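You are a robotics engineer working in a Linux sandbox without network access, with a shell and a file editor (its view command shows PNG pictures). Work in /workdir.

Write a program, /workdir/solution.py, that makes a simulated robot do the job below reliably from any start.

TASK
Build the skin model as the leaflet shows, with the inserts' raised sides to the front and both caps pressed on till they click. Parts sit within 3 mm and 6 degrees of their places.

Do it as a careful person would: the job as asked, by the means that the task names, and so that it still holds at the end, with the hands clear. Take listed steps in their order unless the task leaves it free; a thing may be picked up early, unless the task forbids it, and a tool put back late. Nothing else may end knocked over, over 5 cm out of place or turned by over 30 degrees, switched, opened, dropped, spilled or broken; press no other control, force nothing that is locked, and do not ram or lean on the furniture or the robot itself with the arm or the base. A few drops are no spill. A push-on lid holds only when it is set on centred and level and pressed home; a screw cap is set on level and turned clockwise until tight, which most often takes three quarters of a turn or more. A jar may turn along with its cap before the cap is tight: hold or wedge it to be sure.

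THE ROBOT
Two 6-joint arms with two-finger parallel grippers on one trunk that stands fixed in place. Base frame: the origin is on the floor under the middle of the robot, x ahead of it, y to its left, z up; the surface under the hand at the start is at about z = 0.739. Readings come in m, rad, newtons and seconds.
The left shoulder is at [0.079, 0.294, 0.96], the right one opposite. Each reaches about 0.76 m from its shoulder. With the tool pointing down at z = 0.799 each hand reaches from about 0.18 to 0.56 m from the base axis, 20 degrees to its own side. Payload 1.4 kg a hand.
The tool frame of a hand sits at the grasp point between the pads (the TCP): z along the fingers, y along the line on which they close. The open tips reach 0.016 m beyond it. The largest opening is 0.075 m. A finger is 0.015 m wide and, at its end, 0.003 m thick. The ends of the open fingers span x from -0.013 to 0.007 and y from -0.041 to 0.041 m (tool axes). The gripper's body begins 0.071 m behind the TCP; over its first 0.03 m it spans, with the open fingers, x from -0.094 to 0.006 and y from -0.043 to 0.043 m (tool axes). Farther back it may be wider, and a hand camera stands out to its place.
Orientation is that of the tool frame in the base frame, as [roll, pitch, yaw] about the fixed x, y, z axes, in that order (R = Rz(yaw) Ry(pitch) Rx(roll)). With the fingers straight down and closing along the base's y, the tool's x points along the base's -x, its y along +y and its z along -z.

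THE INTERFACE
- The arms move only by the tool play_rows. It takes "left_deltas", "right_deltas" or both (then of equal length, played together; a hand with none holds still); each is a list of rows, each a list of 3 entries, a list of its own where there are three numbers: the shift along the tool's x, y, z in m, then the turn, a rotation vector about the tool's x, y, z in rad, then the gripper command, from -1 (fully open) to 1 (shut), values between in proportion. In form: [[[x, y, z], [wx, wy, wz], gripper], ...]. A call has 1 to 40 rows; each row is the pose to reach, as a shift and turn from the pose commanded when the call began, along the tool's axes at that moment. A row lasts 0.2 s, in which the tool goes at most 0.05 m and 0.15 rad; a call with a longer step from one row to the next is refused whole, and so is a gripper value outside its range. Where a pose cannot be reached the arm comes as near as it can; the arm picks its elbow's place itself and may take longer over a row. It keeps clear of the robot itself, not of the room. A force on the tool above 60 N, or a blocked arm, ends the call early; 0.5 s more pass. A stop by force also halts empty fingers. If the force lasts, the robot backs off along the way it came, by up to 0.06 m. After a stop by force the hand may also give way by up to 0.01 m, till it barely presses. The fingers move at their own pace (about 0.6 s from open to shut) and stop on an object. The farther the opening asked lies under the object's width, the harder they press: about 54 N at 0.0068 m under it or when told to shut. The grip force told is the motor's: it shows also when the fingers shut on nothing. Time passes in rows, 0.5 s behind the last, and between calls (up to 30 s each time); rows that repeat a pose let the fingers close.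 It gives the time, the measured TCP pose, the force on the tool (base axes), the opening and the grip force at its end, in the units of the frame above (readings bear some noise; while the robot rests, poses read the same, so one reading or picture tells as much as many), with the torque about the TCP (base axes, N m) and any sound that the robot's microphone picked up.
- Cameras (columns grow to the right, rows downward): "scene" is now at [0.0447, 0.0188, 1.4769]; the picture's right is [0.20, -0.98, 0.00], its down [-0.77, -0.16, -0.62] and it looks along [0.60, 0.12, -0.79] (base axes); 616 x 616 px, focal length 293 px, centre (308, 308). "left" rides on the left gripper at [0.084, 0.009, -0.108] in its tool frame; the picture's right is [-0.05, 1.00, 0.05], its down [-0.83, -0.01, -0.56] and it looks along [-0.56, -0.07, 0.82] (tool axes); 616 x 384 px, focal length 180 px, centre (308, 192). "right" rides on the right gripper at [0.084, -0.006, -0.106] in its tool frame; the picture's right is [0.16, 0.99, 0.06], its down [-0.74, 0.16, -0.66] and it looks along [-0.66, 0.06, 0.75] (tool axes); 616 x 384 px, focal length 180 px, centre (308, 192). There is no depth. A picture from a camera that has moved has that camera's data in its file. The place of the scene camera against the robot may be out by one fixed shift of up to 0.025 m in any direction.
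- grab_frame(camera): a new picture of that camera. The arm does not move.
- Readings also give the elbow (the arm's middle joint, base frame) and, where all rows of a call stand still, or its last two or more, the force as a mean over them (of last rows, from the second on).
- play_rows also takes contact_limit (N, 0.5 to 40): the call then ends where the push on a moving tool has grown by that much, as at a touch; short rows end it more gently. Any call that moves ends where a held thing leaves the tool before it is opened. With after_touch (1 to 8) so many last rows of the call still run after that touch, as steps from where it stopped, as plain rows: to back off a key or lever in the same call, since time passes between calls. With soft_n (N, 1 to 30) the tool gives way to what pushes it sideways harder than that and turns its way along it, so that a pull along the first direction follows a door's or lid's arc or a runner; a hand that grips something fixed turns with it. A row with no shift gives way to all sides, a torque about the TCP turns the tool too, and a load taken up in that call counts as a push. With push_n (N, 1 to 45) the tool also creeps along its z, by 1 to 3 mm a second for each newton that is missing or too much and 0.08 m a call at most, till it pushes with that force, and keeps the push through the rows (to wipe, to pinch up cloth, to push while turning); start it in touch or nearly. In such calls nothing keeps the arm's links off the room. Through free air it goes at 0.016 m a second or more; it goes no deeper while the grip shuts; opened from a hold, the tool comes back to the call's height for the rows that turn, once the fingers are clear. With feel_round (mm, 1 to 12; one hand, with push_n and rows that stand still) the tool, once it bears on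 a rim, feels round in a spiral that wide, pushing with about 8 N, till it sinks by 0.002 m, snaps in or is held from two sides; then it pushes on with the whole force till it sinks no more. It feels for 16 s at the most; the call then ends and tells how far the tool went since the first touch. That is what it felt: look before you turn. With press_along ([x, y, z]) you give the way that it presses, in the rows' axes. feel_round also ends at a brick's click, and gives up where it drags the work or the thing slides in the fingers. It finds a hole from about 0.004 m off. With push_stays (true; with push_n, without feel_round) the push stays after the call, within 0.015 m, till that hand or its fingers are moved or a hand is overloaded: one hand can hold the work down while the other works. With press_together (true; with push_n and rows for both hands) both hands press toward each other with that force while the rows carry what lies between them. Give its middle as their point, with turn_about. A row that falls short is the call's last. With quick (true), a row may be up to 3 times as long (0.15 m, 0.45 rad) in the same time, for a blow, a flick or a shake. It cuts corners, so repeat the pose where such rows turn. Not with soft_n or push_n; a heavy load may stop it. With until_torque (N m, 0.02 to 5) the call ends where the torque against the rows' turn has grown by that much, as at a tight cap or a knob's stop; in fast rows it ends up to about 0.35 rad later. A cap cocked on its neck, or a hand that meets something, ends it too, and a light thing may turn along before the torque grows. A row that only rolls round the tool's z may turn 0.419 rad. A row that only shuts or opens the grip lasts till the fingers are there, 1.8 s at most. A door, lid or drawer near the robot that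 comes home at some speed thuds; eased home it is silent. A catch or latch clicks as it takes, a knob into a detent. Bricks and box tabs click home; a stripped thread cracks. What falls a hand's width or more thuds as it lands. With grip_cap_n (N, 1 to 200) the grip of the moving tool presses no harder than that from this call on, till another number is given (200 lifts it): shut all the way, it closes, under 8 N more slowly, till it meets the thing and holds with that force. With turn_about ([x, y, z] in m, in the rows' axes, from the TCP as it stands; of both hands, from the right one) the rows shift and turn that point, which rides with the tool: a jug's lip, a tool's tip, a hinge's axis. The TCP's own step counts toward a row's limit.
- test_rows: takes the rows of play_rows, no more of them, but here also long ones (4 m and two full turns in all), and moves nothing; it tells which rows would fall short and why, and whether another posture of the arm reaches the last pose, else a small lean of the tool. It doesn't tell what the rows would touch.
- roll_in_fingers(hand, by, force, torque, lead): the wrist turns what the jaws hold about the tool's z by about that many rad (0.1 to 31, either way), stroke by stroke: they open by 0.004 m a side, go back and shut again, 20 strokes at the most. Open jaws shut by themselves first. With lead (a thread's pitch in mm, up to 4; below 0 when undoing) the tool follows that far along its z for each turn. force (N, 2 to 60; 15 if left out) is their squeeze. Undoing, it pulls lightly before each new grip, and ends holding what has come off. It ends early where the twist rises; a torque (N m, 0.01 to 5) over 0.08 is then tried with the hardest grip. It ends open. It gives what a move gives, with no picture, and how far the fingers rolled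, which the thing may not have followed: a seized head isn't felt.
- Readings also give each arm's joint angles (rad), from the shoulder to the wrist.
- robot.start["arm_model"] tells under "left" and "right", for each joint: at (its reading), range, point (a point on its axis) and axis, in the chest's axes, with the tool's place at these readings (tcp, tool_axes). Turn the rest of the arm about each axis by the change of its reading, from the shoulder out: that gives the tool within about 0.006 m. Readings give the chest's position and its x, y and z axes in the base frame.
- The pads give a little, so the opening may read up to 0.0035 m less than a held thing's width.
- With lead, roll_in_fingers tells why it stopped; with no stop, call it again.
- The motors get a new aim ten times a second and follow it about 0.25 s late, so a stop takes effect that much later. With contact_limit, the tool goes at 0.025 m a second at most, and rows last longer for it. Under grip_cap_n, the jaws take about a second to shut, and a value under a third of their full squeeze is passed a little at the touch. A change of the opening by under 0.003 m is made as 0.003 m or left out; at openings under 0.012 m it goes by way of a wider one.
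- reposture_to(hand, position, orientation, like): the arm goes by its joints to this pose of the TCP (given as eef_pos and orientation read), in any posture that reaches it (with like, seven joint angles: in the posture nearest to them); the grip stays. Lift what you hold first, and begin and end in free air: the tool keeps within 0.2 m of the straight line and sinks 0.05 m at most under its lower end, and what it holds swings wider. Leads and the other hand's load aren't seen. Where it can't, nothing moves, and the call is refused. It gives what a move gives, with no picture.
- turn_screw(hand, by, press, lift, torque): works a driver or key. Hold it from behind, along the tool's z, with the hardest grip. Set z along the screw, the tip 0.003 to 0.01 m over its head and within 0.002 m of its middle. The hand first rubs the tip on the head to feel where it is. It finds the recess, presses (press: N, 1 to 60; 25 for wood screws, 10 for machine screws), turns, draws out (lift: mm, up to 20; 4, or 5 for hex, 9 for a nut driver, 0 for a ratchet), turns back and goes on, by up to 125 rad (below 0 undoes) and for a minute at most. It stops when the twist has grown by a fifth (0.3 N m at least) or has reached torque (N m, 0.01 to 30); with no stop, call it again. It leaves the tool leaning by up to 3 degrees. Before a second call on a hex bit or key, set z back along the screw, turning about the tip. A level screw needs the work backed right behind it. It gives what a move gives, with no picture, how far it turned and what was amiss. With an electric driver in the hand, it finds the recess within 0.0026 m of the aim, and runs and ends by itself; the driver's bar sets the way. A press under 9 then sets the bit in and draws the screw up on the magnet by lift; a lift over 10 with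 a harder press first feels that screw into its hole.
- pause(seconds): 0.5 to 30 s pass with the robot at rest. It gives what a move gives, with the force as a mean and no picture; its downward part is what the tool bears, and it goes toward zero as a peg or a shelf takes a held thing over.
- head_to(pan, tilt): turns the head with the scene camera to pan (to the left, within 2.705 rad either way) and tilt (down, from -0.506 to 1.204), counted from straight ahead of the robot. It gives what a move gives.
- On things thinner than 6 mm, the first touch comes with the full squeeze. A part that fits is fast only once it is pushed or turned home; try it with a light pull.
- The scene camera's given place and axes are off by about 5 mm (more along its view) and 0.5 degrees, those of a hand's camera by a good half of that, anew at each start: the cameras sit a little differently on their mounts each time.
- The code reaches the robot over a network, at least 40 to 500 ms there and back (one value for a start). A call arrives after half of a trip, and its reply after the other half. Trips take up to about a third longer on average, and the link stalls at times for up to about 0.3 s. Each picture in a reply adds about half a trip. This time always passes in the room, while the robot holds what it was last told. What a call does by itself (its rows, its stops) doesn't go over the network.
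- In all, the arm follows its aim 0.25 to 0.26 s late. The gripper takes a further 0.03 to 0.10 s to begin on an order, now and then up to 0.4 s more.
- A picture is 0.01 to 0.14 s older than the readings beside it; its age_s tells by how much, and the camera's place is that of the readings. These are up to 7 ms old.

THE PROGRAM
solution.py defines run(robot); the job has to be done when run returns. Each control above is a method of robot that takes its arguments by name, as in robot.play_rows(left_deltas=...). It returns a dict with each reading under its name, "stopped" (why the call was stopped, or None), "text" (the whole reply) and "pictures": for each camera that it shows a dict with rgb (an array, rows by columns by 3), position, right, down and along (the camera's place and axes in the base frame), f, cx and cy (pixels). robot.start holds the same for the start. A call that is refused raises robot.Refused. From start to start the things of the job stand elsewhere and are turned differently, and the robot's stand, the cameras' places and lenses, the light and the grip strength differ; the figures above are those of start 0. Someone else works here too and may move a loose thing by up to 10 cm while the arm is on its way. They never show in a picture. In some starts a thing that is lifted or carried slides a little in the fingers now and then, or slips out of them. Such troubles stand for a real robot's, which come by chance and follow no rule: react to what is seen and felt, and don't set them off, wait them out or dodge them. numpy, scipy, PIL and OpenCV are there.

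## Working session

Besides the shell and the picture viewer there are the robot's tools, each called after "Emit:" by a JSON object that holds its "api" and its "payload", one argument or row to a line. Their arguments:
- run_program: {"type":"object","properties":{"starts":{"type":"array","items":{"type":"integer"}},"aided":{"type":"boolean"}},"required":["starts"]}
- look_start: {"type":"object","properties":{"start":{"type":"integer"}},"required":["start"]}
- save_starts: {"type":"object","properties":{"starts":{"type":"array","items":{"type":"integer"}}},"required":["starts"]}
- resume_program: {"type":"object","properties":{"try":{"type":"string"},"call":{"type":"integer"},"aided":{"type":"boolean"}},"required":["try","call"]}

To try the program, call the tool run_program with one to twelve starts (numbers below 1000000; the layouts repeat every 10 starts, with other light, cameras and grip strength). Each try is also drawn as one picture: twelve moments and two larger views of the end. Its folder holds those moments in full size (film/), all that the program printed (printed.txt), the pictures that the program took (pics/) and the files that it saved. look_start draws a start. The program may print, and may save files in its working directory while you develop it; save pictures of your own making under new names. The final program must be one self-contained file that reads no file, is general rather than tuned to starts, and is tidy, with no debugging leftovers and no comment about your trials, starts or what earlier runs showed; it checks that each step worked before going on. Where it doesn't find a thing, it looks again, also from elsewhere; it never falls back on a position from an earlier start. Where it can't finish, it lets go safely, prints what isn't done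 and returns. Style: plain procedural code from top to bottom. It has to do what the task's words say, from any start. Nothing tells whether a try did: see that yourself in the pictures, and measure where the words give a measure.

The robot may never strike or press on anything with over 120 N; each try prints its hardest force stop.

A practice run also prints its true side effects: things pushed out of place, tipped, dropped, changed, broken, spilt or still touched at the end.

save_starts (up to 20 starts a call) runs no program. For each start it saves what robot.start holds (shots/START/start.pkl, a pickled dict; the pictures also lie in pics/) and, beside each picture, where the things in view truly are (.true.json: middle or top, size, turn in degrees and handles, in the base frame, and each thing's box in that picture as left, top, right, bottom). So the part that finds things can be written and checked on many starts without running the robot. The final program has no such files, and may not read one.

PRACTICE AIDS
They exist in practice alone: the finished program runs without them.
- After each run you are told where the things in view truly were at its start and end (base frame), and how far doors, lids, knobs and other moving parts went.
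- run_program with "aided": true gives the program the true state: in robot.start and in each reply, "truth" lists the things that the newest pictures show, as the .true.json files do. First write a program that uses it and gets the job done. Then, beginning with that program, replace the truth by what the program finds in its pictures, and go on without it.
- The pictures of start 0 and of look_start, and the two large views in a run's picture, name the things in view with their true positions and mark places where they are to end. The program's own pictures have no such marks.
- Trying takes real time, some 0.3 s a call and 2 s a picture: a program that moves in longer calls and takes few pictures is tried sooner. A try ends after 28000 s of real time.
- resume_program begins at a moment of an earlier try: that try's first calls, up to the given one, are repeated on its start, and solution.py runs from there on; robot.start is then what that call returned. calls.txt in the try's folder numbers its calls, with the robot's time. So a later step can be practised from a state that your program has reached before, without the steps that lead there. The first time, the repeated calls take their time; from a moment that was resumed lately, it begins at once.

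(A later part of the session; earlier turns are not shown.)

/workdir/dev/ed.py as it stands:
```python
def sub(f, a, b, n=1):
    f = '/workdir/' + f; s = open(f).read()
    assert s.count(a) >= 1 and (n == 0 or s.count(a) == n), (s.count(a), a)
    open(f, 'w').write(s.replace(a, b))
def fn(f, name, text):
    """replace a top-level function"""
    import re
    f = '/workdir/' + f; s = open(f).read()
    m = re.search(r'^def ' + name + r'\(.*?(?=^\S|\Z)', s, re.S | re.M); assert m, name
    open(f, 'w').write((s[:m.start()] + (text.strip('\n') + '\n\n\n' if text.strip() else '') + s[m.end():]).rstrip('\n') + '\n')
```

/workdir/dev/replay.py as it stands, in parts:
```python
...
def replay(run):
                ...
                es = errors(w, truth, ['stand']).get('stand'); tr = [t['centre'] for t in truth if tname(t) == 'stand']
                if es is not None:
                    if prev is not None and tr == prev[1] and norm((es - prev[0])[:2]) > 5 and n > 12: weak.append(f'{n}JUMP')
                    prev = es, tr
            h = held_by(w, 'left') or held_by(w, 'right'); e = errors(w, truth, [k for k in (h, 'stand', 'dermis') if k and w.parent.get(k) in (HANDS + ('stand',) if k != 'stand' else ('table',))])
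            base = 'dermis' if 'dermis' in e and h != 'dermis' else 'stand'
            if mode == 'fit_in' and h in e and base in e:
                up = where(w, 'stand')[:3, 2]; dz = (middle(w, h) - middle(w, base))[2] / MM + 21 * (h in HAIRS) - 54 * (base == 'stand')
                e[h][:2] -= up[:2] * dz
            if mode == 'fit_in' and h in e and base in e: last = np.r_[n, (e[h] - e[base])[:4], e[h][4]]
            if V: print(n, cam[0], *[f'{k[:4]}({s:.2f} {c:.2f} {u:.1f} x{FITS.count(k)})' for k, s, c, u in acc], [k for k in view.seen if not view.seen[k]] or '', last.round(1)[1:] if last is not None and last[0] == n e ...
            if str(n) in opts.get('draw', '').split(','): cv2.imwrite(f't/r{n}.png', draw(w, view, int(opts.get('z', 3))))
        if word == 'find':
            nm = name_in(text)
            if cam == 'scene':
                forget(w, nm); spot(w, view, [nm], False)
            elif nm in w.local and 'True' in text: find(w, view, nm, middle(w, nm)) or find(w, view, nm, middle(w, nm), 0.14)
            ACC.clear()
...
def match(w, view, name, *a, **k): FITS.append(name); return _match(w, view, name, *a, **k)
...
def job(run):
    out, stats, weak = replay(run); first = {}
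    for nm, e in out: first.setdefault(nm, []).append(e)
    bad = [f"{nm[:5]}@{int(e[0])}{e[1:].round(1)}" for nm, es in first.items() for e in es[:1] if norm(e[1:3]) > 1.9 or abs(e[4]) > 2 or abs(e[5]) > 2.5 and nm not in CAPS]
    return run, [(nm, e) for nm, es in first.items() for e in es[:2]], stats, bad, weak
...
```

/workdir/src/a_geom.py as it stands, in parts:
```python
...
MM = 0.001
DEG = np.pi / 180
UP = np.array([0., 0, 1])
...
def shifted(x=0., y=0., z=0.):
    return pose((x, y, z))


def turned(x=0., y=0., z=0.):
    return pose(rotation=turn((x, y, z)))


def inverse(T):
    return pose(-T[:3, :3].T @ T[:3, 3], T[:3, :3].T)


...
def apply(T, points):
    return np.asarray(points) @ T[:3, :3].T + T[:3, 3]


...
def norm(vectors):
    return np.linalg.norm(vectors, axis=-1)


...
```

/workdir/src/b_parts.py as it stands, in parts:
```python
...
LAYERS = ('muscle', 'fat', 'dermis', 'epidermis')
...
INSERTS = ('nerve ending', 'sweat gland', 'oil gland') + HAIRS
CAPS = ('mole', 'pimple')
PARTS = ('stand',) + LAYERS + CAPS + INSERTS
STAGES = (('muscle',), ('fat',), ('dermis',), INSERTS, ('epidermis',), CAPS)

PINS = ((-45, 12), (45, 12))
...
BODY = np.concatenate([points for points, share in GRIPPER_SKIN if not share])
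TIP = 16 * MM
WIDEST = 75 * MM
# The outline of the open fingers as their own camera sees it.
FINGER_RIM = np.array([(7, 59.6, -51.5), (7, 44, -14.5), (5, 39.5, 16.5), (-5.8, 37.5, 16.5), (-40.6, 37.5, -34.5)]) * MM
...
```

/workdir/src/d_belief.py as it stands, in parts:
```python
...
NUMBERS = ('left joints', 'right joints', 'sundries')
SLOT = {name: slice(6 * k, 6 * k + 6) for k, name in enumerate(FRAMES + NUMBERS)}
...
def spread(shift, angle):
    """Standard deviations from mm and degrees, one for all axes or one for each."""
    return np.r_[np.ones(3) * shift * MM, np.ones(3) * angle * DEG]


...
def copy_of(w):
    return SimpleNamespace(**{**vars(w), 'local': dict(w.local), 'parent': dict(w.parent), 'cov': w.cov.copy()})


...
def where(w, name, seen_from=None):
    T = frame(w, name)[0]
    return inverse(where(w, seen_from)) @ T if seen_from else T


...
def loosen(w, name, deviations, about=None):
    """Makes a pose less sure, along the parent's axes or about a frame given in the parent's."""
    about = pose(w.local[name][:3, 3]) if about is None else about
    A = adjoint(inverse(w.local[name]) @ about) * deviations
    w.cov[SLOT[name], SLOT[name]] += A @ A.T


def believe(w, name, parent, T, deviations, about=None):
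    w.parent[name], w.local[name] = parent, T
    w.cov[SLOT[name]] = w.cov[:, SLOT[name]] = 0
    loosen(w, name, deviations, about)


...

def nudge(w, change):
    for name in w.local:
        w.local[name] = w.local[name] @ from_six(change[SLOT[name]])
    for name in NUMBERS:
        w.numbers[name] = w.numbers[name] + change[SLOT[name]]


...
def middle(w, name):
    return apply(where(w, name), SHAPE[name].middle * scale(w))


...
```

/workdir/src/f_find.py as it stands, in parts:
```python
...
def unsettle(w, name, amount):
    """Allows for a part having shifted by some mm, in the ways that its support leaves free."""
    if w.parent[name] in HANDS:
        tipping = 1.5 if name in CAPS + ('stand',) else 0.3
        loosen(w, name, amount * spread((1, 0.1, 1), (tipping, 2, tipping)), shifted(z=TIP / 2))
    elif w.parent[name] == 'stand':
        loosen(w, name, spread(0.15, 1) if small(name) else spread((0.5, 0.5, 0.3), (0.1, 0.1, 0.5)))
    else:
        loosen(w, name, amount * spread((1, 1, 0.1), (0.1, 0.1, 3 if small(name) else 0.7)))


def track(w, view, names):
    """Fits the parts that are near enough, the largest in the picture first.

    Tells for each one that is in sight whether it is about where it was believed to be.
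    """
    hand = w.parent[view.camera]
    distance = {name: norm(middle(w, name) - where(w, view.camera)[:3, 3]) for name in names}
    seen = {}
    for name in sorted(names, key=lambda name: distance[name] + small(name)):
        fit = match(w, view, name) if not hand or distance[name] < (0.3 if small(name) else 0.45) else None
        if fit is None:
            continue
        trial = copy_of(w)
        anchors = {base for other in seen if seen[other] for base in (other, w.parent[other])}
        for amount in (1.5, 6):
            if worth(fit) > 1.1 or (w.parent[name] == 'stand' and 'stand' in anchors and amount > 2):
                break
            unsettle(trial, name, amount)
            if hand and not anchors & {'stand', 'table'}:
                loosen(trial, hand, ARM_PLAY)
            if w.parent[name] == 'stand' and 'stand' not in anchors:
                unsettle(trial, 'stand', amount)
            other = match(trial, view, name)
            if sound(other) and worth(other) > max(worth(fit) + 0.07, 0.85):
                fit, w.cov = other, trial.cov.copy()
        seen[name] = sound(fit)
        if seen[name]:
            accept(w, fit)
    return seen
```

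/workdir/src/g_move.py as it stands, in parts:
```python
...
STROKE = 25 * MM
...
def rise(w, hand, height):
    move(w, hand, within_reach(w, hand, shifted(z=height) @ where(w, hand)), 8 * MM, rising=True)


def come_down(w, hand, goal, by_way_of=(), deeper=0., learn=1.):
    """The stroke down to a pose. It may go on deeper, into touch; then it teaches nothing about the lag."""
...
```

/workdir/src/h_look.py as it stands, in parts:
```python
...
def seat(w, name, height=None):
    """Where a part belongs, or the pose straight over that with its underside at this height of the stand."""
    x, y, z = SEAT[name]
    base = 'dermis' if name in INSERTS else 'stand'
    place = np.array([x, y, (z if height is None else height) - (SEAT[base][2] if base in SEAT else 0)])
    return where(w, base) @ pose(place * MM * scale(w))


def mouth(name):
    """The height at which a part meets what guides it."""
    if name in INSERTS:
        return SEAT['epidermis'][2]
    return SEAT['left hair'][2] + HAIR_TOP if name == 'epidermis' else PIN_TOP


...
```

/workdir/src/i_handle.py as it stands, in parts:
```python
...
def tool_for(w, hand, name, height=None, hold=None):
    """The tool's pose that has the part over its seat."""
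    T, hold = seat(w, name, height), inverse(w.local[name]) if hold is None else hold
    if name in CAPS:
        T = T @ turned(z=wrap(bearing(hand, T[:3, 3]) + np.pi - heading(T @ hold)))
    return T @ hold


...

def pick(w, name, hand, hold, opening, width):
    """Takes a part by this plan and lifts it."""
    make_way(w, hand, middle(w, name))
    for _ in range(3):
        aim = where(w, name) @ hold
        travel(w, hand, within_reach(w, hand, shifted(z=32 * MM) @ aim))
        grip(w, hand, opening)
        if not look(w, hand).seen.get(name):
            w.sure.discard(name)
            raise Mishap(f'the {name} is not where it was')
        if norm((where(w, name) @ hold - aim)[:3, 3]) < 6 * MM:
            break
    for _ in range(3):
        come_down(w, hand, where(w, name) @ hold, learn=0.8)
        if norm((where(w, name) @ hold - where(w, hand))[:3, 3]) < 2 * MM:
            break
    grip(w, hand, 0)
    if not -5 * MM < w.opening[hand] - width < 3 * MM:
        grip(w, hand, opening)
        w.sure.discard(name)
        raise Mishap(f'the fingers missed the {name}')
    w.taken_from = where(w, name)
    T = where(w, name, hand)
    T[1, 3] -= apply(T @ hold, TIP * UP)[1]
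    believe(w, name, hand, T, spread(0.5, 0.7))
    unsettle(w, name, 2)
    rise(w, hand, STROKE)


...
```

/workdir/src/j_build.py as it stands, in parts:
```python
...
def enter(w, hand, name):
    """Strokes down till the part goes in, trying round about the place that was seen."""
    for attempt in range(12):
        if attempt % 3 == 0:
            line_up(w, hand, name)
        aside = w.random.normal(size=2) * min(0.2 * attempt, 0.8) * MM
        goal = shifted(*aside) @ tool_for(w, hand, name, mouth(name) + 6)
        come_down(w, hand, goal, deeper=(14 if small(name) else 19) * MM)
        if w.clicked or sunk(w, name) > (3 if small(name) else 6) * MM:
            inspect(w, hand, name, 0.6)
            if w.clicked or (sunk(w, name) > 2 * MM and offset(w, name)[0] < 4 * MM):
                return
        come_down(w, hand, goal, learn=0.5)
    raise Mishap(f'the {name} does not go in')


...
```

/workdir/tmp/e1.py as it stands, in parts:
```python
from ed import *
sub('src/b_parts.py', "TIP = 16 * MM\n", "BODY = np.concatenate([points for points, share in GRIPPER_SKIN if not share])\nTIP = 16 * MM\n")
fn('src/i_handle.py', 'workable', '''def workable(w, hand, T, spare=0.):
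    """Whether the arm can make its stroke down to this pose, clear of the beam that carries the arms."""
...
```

View /workdir/t/a.png

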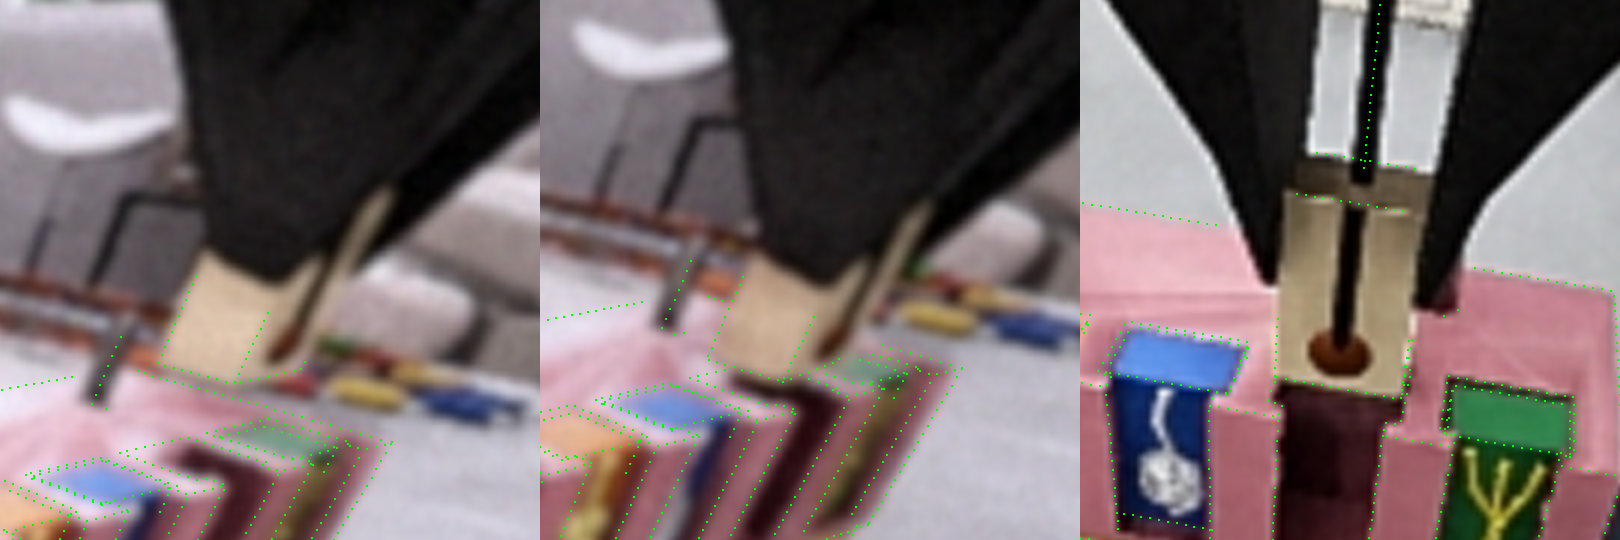

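```bash
cd /workdir && cat > tmp/e4.py <<'E'
from ed import *
sub('src/f_find.py', '''        tipping = 1.5 if name in CAPS + ('stand',) else 0.3
        loosen(w, name, amount * spread((1, 0.1, 1), (tipping, 2, tipping)), shifted(z=TIP / 2))
''', '''        tipping = 1.5 if name in ROUND else 0.3 / max(amount, 1)
        loosen(w, name, amount * spread((1, 0.1, 1), (tipping, 2, tipping)), PADS)
''')
sub('src/b_parts.py', "PARTS = ('stand',) + LAYERS + CAPS + INSERTS\n", "PARTS = ('stand',) + LAYERS + CAPS + INSERTS\nROUND = ('stand',) + CAPS\n")
sub('src/b_parts.py', "TIP = 16 * MM\n", "TIP = 16 * MM\nPADS = shifted(z=TIP / 2)\n")
sub('src/i_handle.py', '''    w.taken_from = where(w, name)
    T = where(w, name, hand)
    T[1, 3] -= apply(T @ hold, TIP * UP)[1]
    believe(w, name, hand, T, spread(0.5, 0.7))
    unsettle(w, name, 2)
    rise(w, hand, STROKE)
''', '''    take_hold(w, hand, name, apply(hold, TIP * UP))
    rise(w, hand, STROKE)
''')
sub('src/i_handle.py', '''def pick(w, name,''', '''def take_hold(w, hand, name, point):
    """Believes a part to be held with this point between the pads, which may have turned it square to them."""
    w.taken_from = where(w, name)
    T = where(w, name, hand)
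    T[1, 3] -= apply(T, point)[1]
    askew = 0 if name in ROUND else np.arccos(min(np.abs(T[1, :3]).max(), 1)) / DEG
    believe(w, name, hand, T, spread(0.5, 0.8 + 0.6 * askew), PADS)
    unsettle(w, name, 2)


def pick(w, name,''')
sub('src/j_build.py', '''        aside = w.random.normal(size=2) * min(0.2 * attempt, 0.8) * MM
        goal = shifted(*aside) @ tool_for(w, hand, name, mouth(name) + 6)
''', '''        x, y, twist = w.random.normal(size=3) * min(0.2 * attempt, 0.7)
        aside = shifted(x * MM, y * MM) @ turned(z=twist * (3 if name in INSERTS else 0.5) * DEG)
        goal = seat(w, name) @ aside @ inverse(seat(w, name)) @ tool_for(w, hand, name, mouth(name) + 6)
''')
sub('src/j_build.py', '''        come_down(w, hand, goal, learn=0.5)
    raise''', '''        come_down(w, hand, goal, learn=0.5)
    distrust(w)
    raise''')
sub('src/d_belief.py', '''def nudge(w, change):''', '''def distrust(w):
    """Lets the pictures to come overrule what has been learnt about the arms and the kit's size."""
    for name in NUMBERS:
        w.cov[SLOT[name], SLOT[name]] += 0.008 ** 2 * np.eye(6)


def nudge(w, change):''')
E
./py tmp/e4.py; time ./py dev/replay.py seed=1 runs/015* runs/016* runs/021*
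```

```text
15_3  nerve@156[ 2.7 0.7 1. -0.1 -0.6]; 15_6  nerve@123[ 2.2 0.1 0.5 0.5 -0.1]; 15_8  pimpl@335[ 1.4 1.3 -0.1 -1.3 -2.5]; 16_11  59JUMP; 16_13  left @255[-3. 0.3 1.1 -0. -0.6] mole@318[-0.5 0. 0.2 -2.1 -4.4] pimpl@366[ 1.5 0.7 0.2 -2.2 -2.8]; 16_14  178SEAT; 16_17  fat@81[-1.4 -2.3 1.7 -0.4 -0.8]; 16_9  left @240[-2.1 -0.2 1.2 0.3 -0.1]; 21_31  fat@91[-1.7 -2.3 2.9 -0.9 -0.8]; 21_36  nerve@138[ 1.9 -1.9 0.5 -0.3 0.6]; 21_38  fat@82[-1.1 -1.9 1.8 -1.1 -0.4] pimpl@507[ 1.5 1.7 -0.1 -0.6 -3.4]; 
unseen {'stan': 9, 'derm': 8, 'righ': 5, 'musc': 231, 'mole': 1, 'nerv': 11, 'swea': 11, 'oil ': 3, 'epid': 8, 'JUMP': 1, 'fat': 16, 'SEAT': 1, 'pimp': 2}
muscle 78 mean [-0.27  0.02  0.34 -0.12  0.08] sd [0.52 0.75 0.67 0.45 0.56]
nerve ending 94 mean [-0.05 -0.12  0.48  0.18 -0.02] sd [0.92 0.48 0.46 0.63 0.61]
mole 33 mean [ 0.16  0.17  0.3  -0.98 -0.74] sd [0.84 0.54 0.54 0.68 3.52]
stan 0.964/1.20 musc 0.922/0.98 fat 0.878/1.15 derm 0.806/1.38 epid 0.886/1.23 mole 0.949/1.11 pimp 0.958/1.12 nerv 0.883/0.93 swea 0.873/0.67 oil  0.883/0.78 righ 0.890/0.93 left 0.904/0.99
real	4m12.444s
user	7m49.247s
sys	0m3.889s
```

```bash
cd /workdir && ./py dev/replay.py -v seed=1 n=255 draw=255 z=5 runs/016_start13 | grep -E "^2[45]" | cut -c1-230;  ./py dev/replay.py -v seed=1 n=91 draw=91 z=4 runs/021_start31 | grep -E "^(8[3-9]|9)" | cut -c1-230; ./py dev/replay.py -v seed=1 n=156 draw=156 z=5 runs/015_start3 | grep -E "^1(4[5-9]|5)" | cut -c1-230; ./py dev/replay.py -v seed=1 n=138 draw=138 z=5 runs/021_start36 | grep -E "^13" | cut -c1-230; ./py -c "
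import cv2,numpy as np
a=[cv2.imread(f't/r{n}.png') for n in (255,91,156,138)]
c=lambda i,x,y:i[y:y+650,x:x+820]
cv2.imwrite('t/a.png',np.vstack([np.hstack([c(a[0],2050,550),c(a[1],60,400)]),np.hstack([c(a[2],2050,550),c(a[3],2050,550)])]))"
```

```text
242 r derm(0.83 0.90 1.6 x1) fat(0.63 0.87 1.3 x2) musc(0.94 0.19 1.2 x2) stan(1.00 1.00 0.9 x1) left(0.92 0.74 1.2 x1)  [-2.2  0.4  1.5  2.   0.3]
243 l derm(0.75 0.80 1.5 x1) fat(0.71 0.86 0.6 x1) musc(0.90 0.29 1.1 x2) stan(0.68 0.52 0.5 x3) left(0.89 0.94 1.4 x1)  [-2.2  0.3  1.4  0.9  0.5]
246 r derm(0.84 0.90 1.1 x1) fat(0.84 0.91 0.8 x1) musc(0.90 0.27 1.1 x2) stan(1.00 1.00 1.4 x1) left(0.97 0.80 0.9 x1)  [-1.7  0.4  1.3  0.7 -0.9]
247 l derm(0.74 0.82 0.5 x1) fat(0.69 0.90 0.3 x1) musc(0.92 0.30 0.8 x2) stan(0.75 0.52 0.5 x3) left(0.93 0.99 1.2 x1)  [-2.2  0.3  0.6  0.7 -0.9]
250 r derm(0.87 0.91 0.9 x1) fat(0.83 0.87 0.5 x1) musc(0.98 0.40 0.8 x1) stan(0.98 1.00 1.0 x1) left(0.94 0.82 1.0 x1)  [-2.4  0.6  1.   0.1 -0.8]
251 l derm(0.74 0.79 0.5 x1) fat(0.69 0.90 0.2 x1) musc(0.92 0.23 0.9 x2) stan(0.73 0.54 0.4 x3) left(0.90 1.00 0.6 x1)  [-2.5  0.6  1.2  0.2 -0.8]
254 r derm(0.83 0.90 1.0 x1) fat(0.79 0.82 0.6 x1) musc(0.99 0.27 1.0 x1) stan(1.00 1.00 0.8 x1) left(0.92 0.77 0.7 x1)  [-2.7  0.3  0.8 -0.1 -0.6]
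255 l derm(0.74 0.77 0.4 x1) fat(0.71 0.90 0.1 x1) musc(0.96 0.21 0.6 x2) stan(0.82 0.54 0.4 x3) left(0.85 0.99 1.2 x1)  [-3.   0.3  1.1 -0.  -0.6]
9 r stan(0.97 1.00 1.2 x1) epid(0.80 1.00 1.4 x1) musc(0.96 0.89 0.9 x1) fat(0.93 0.88 1.9 x1)  [-1.  3. -4.]
86 l fat(0.91 0.80 0.6 x1) musc(0.66 1.00 0.9 x1) stan(1.00 1.00 0.8 x1)  [-1.  -0.8  0.3 -0.5  0.1]
87 r fat(0.62 0.76 2.7 x3) musc(0.97 0.86 1.5 x1) stan(0.98 0.97 2.3 x1) epid(0.94 0.82 0.6 x1)  [-2.  -2.2  1.4 -0.6 -0.8]
90 l fat(0.95 0.82 2.9 x1) musc(0.92 1.00 0.7 x1) stan(1.00 1.00 0.6 x1)  [-1.4 -0.9  0.9 -0.6 -0.8]
91 r fat(0.60 0.71 1.9 x3) musc(0.97 0.98 1.3 x1) stan(0.98 0.97 1.5 x1) epid(0.92 0.84 0.5 x1)  [-1.7 -2.3  2.9 -0.9 -0.8]
151 l derm(0.82 0.95 1.5 x1) fat(0.88 0.97 0.8 x1) musc(0.86 0.79 0.8 x1) stan(0.97 0.72 1.7 x1) nerv(0.98 0.79 1.1 x1)  [ 2.9 -0.8  0.4 -0.5  1.1]
152 r derm(0.76 0.89 1.6 x1) fat(0.89 0.94 1.4 x1) musc(0.95 0.93 0.7 x1) stan(0.84 0.98 1.2 x1) nerv(0.81 0.90 0.8 x1)  [ 2.9 -0.   0.3 -0.1  0.5]
155 l derm(0.81 0.93 1.2 x1) fat(0.90 0.97 0.5 x1) musc(0.88 0.85 0.7 x1) stan(1.00 0.68 1.5 x1) nerv(0.83 0.76 0.8 x1)  [ 2.4  0.7  1.  -0.3 -0.4]
156 r derm(0.77 0.91 1.7 x1) fat(0.89 0.92 1.1 x1) musc(0.96 0.91 0.5 x1) stan(0.84 0.99 1.0 x1) nerv(0.85 0.91 0.5 x1)  [ 2.7  0.7  1.  -0.1 -0.6]
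13 l stan(0.96 0.98 1.1 x1) fat(0.83 0.86 1.7 x1) derm(0.84 1.00 1.0 x1)  [ 1.  5. -2.]
133 r derm(0.73 0.99 2.1 x1) fat(0.79 0.88 2.1 x1) musc(0.93 0.41 1.4 x1) stan(0.98 1.00 2.7 x2) nerv(0.98 0.42 0.4 x1)  [ 2.3 -1.6  0.3  0.   1.5]
134 l derm(0.71 0.90 1.3 x1) fat(0.72 0.51 1.3 x2) musc(0.91 0.27 1.2 x2) stan(0.80 0.58 1.4 x3) nerv(0.86 0.65 1.5 x1)  [ 1.4 -1.7  0.8 -1.2  1.4]
137 r derm(0.71 1.00 1.6 x1) fat(0.77 0.86 1.7 x1) musc(0.93 0.55 1.1 x1) stan(0.95 0.99 2.5 x2) nerv(0.96 0.57 0.6 x1)  [ 2.2 -2.4  0.5 -0.4  0.7]
138 l derm(0.71 0.89 0.8 x2) fat(0.72 0.51 0.9 x2) musc(0.89 0.17 0.8 x2) stan(0.83 0.59 1.2 x3) nerv(0.65 0.64 0.6 x3)  [ 1.9 -1.9  0.5 -0.3  0.6]
```

View /workdir/t/a.png

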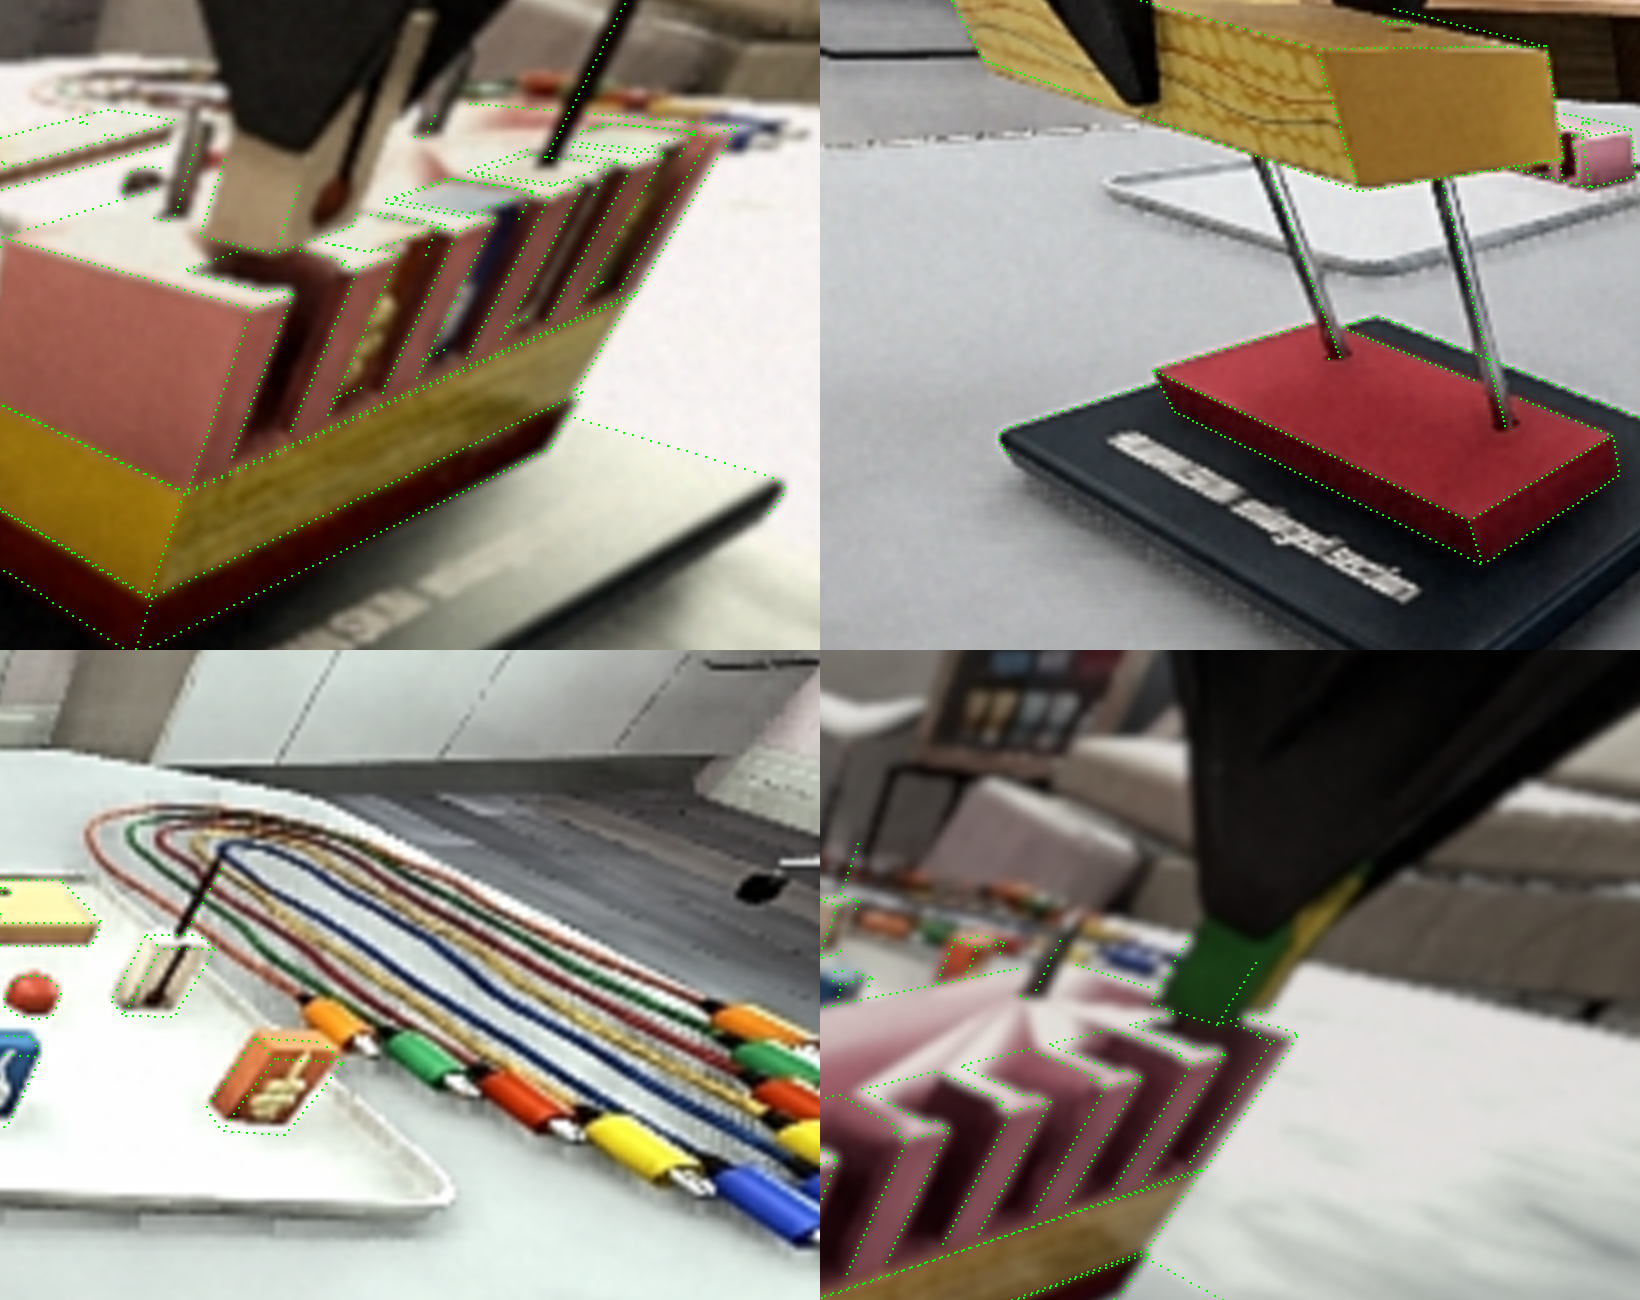

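```bash
cd /workdir && cat > tmp/e4.py <<'E'
from ed import *
sub('src/f_find.py', '''        if fit is None:
            continue
        trial = copy_of(w)
''', '''        if fit is None:
            continue
        fit = max(fit, match(w, view, name, found=where(w, name, view.camera)), key=worth)
        trial = copy_of(w)
''')
sub('dev/replay.py', "                e[h][:2] -= up[:2] * dz\n", "                e[h][:2] -= up[:2] * dz + np.cross(UP, middle(w, h) - middle(w, base))[:2] / MM * e[base][3] * DEG\n")
sub('dev/replay.py', "norm(e[1:3]) > 1.9 or abs(e[4]) > 2 or abs(e[5]) > 2.5 and nm not in CAPS", "norm(e[1:3]) > 1.7 or (abs(e[4]) > 2 or abs(e[5]) > 2.5) and nm not in CAPS")
E
./py tmp/e4.py; time ./py dev/replay.py seed=1 runs/015* runs/016* runs/021*; ./py dev/ov.py runs/016_start14 t/a.png 5 178:'oil gland',70
```

```text
15_5  fat@69[-1.7 0.2 -0.5 -0.5 -0.5]; 16_10  192SEAT; 16_11 [0.63]; 16_13  muscl@53[ 1. 1.5 -0.6 -0.1 0.1]; 16_14  178SEAT; 16_17  fat@81[-1.5 -2.9 1.9 -0.5 -0.9]; 21_30  muscl@47[ 0.4 1.7 -0.5 0.3 -0.2]; 21_31  fat@91[-1.4 -1.4 1.5 -0.8 -1.1]; 21_36  nerve@138[ 0.8 -1.7 0.6 -0.4 0.6]; 21_38  fat@82[-1. -1.7 1.8 -1.1 -0.4]; 
unseen {'stan': 9, 'derm': 5, 'righ': 3, 'musc': 228, 'mole': 1, 'nerv': 9, 'swea': 11, 'oil ': 3, 'epid': 8, 'SEAT': 2, 'fat': 13, 'pimp': 1}
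muscle 78 mean [-0.27  0.02  0.32 -0.12  0.05] sd [0.54 0.72 0.65 0.45 0.56]
nerve ending 94 mean [-0.03  0.09  0.47  0.15 -0.  ] sd [0.53 0.47 0.42 0.64 0.6 ]
mole 33 mean [ 0.15 -0.07  0.18 -0.98 -1.09] sd [0.53 0.41 0.71 0.7  2.83]
stan 0.964/1.19 musc 0.923/0.98 fat 0.881/1.15 derm 0.808/1.38 epid 0.888/1.20 mole 0.952/1.05 pimp 0.964/1.15 nerv 0.882/0.89 swea 0.877/0.65 oil  0.887/0.77 righ 0.892/0.93 left 0.906/0.95
real	5m32.670s
user	10m18.511s
sys	0m3.777s
```

View /workdir/t/a.png

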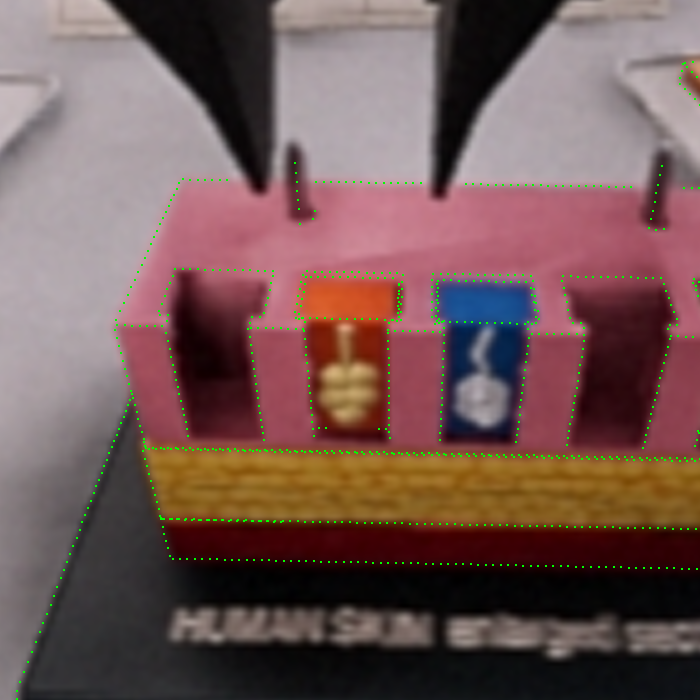

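```bash
cd /workdir && wc -l src/*.py && grep -n "GLAND\|def pattern\|def on_seat" src/*.py
```

```text
   90 src/a_geom.py
  145 src/b_parts.py
   39 src/c_arm.py
  153 src/d_belief.py
  237 src/e_see.py
  215 src/f_find.py
  199 src/g_move.py
  159 src/h_look.py
  258 src/i_handle.py
  162 src/j_build.py
 1657 total
src/b_parts.py:33:GLAND = (FRONT, [(-3.5, -7.3, 9.5), (3.5, -7.3, 9.5), (-8.5, -6.4, 28), (8.5, -6.4, 28)],
src/b_parts.py:36:           'oil gland': GLAND, 'sweat gland': GLAND,
src/f_find.py:93:def pattern(w, view, name, T, solids):
src/h_look.py:38:def on_seat(w, view, name):
```

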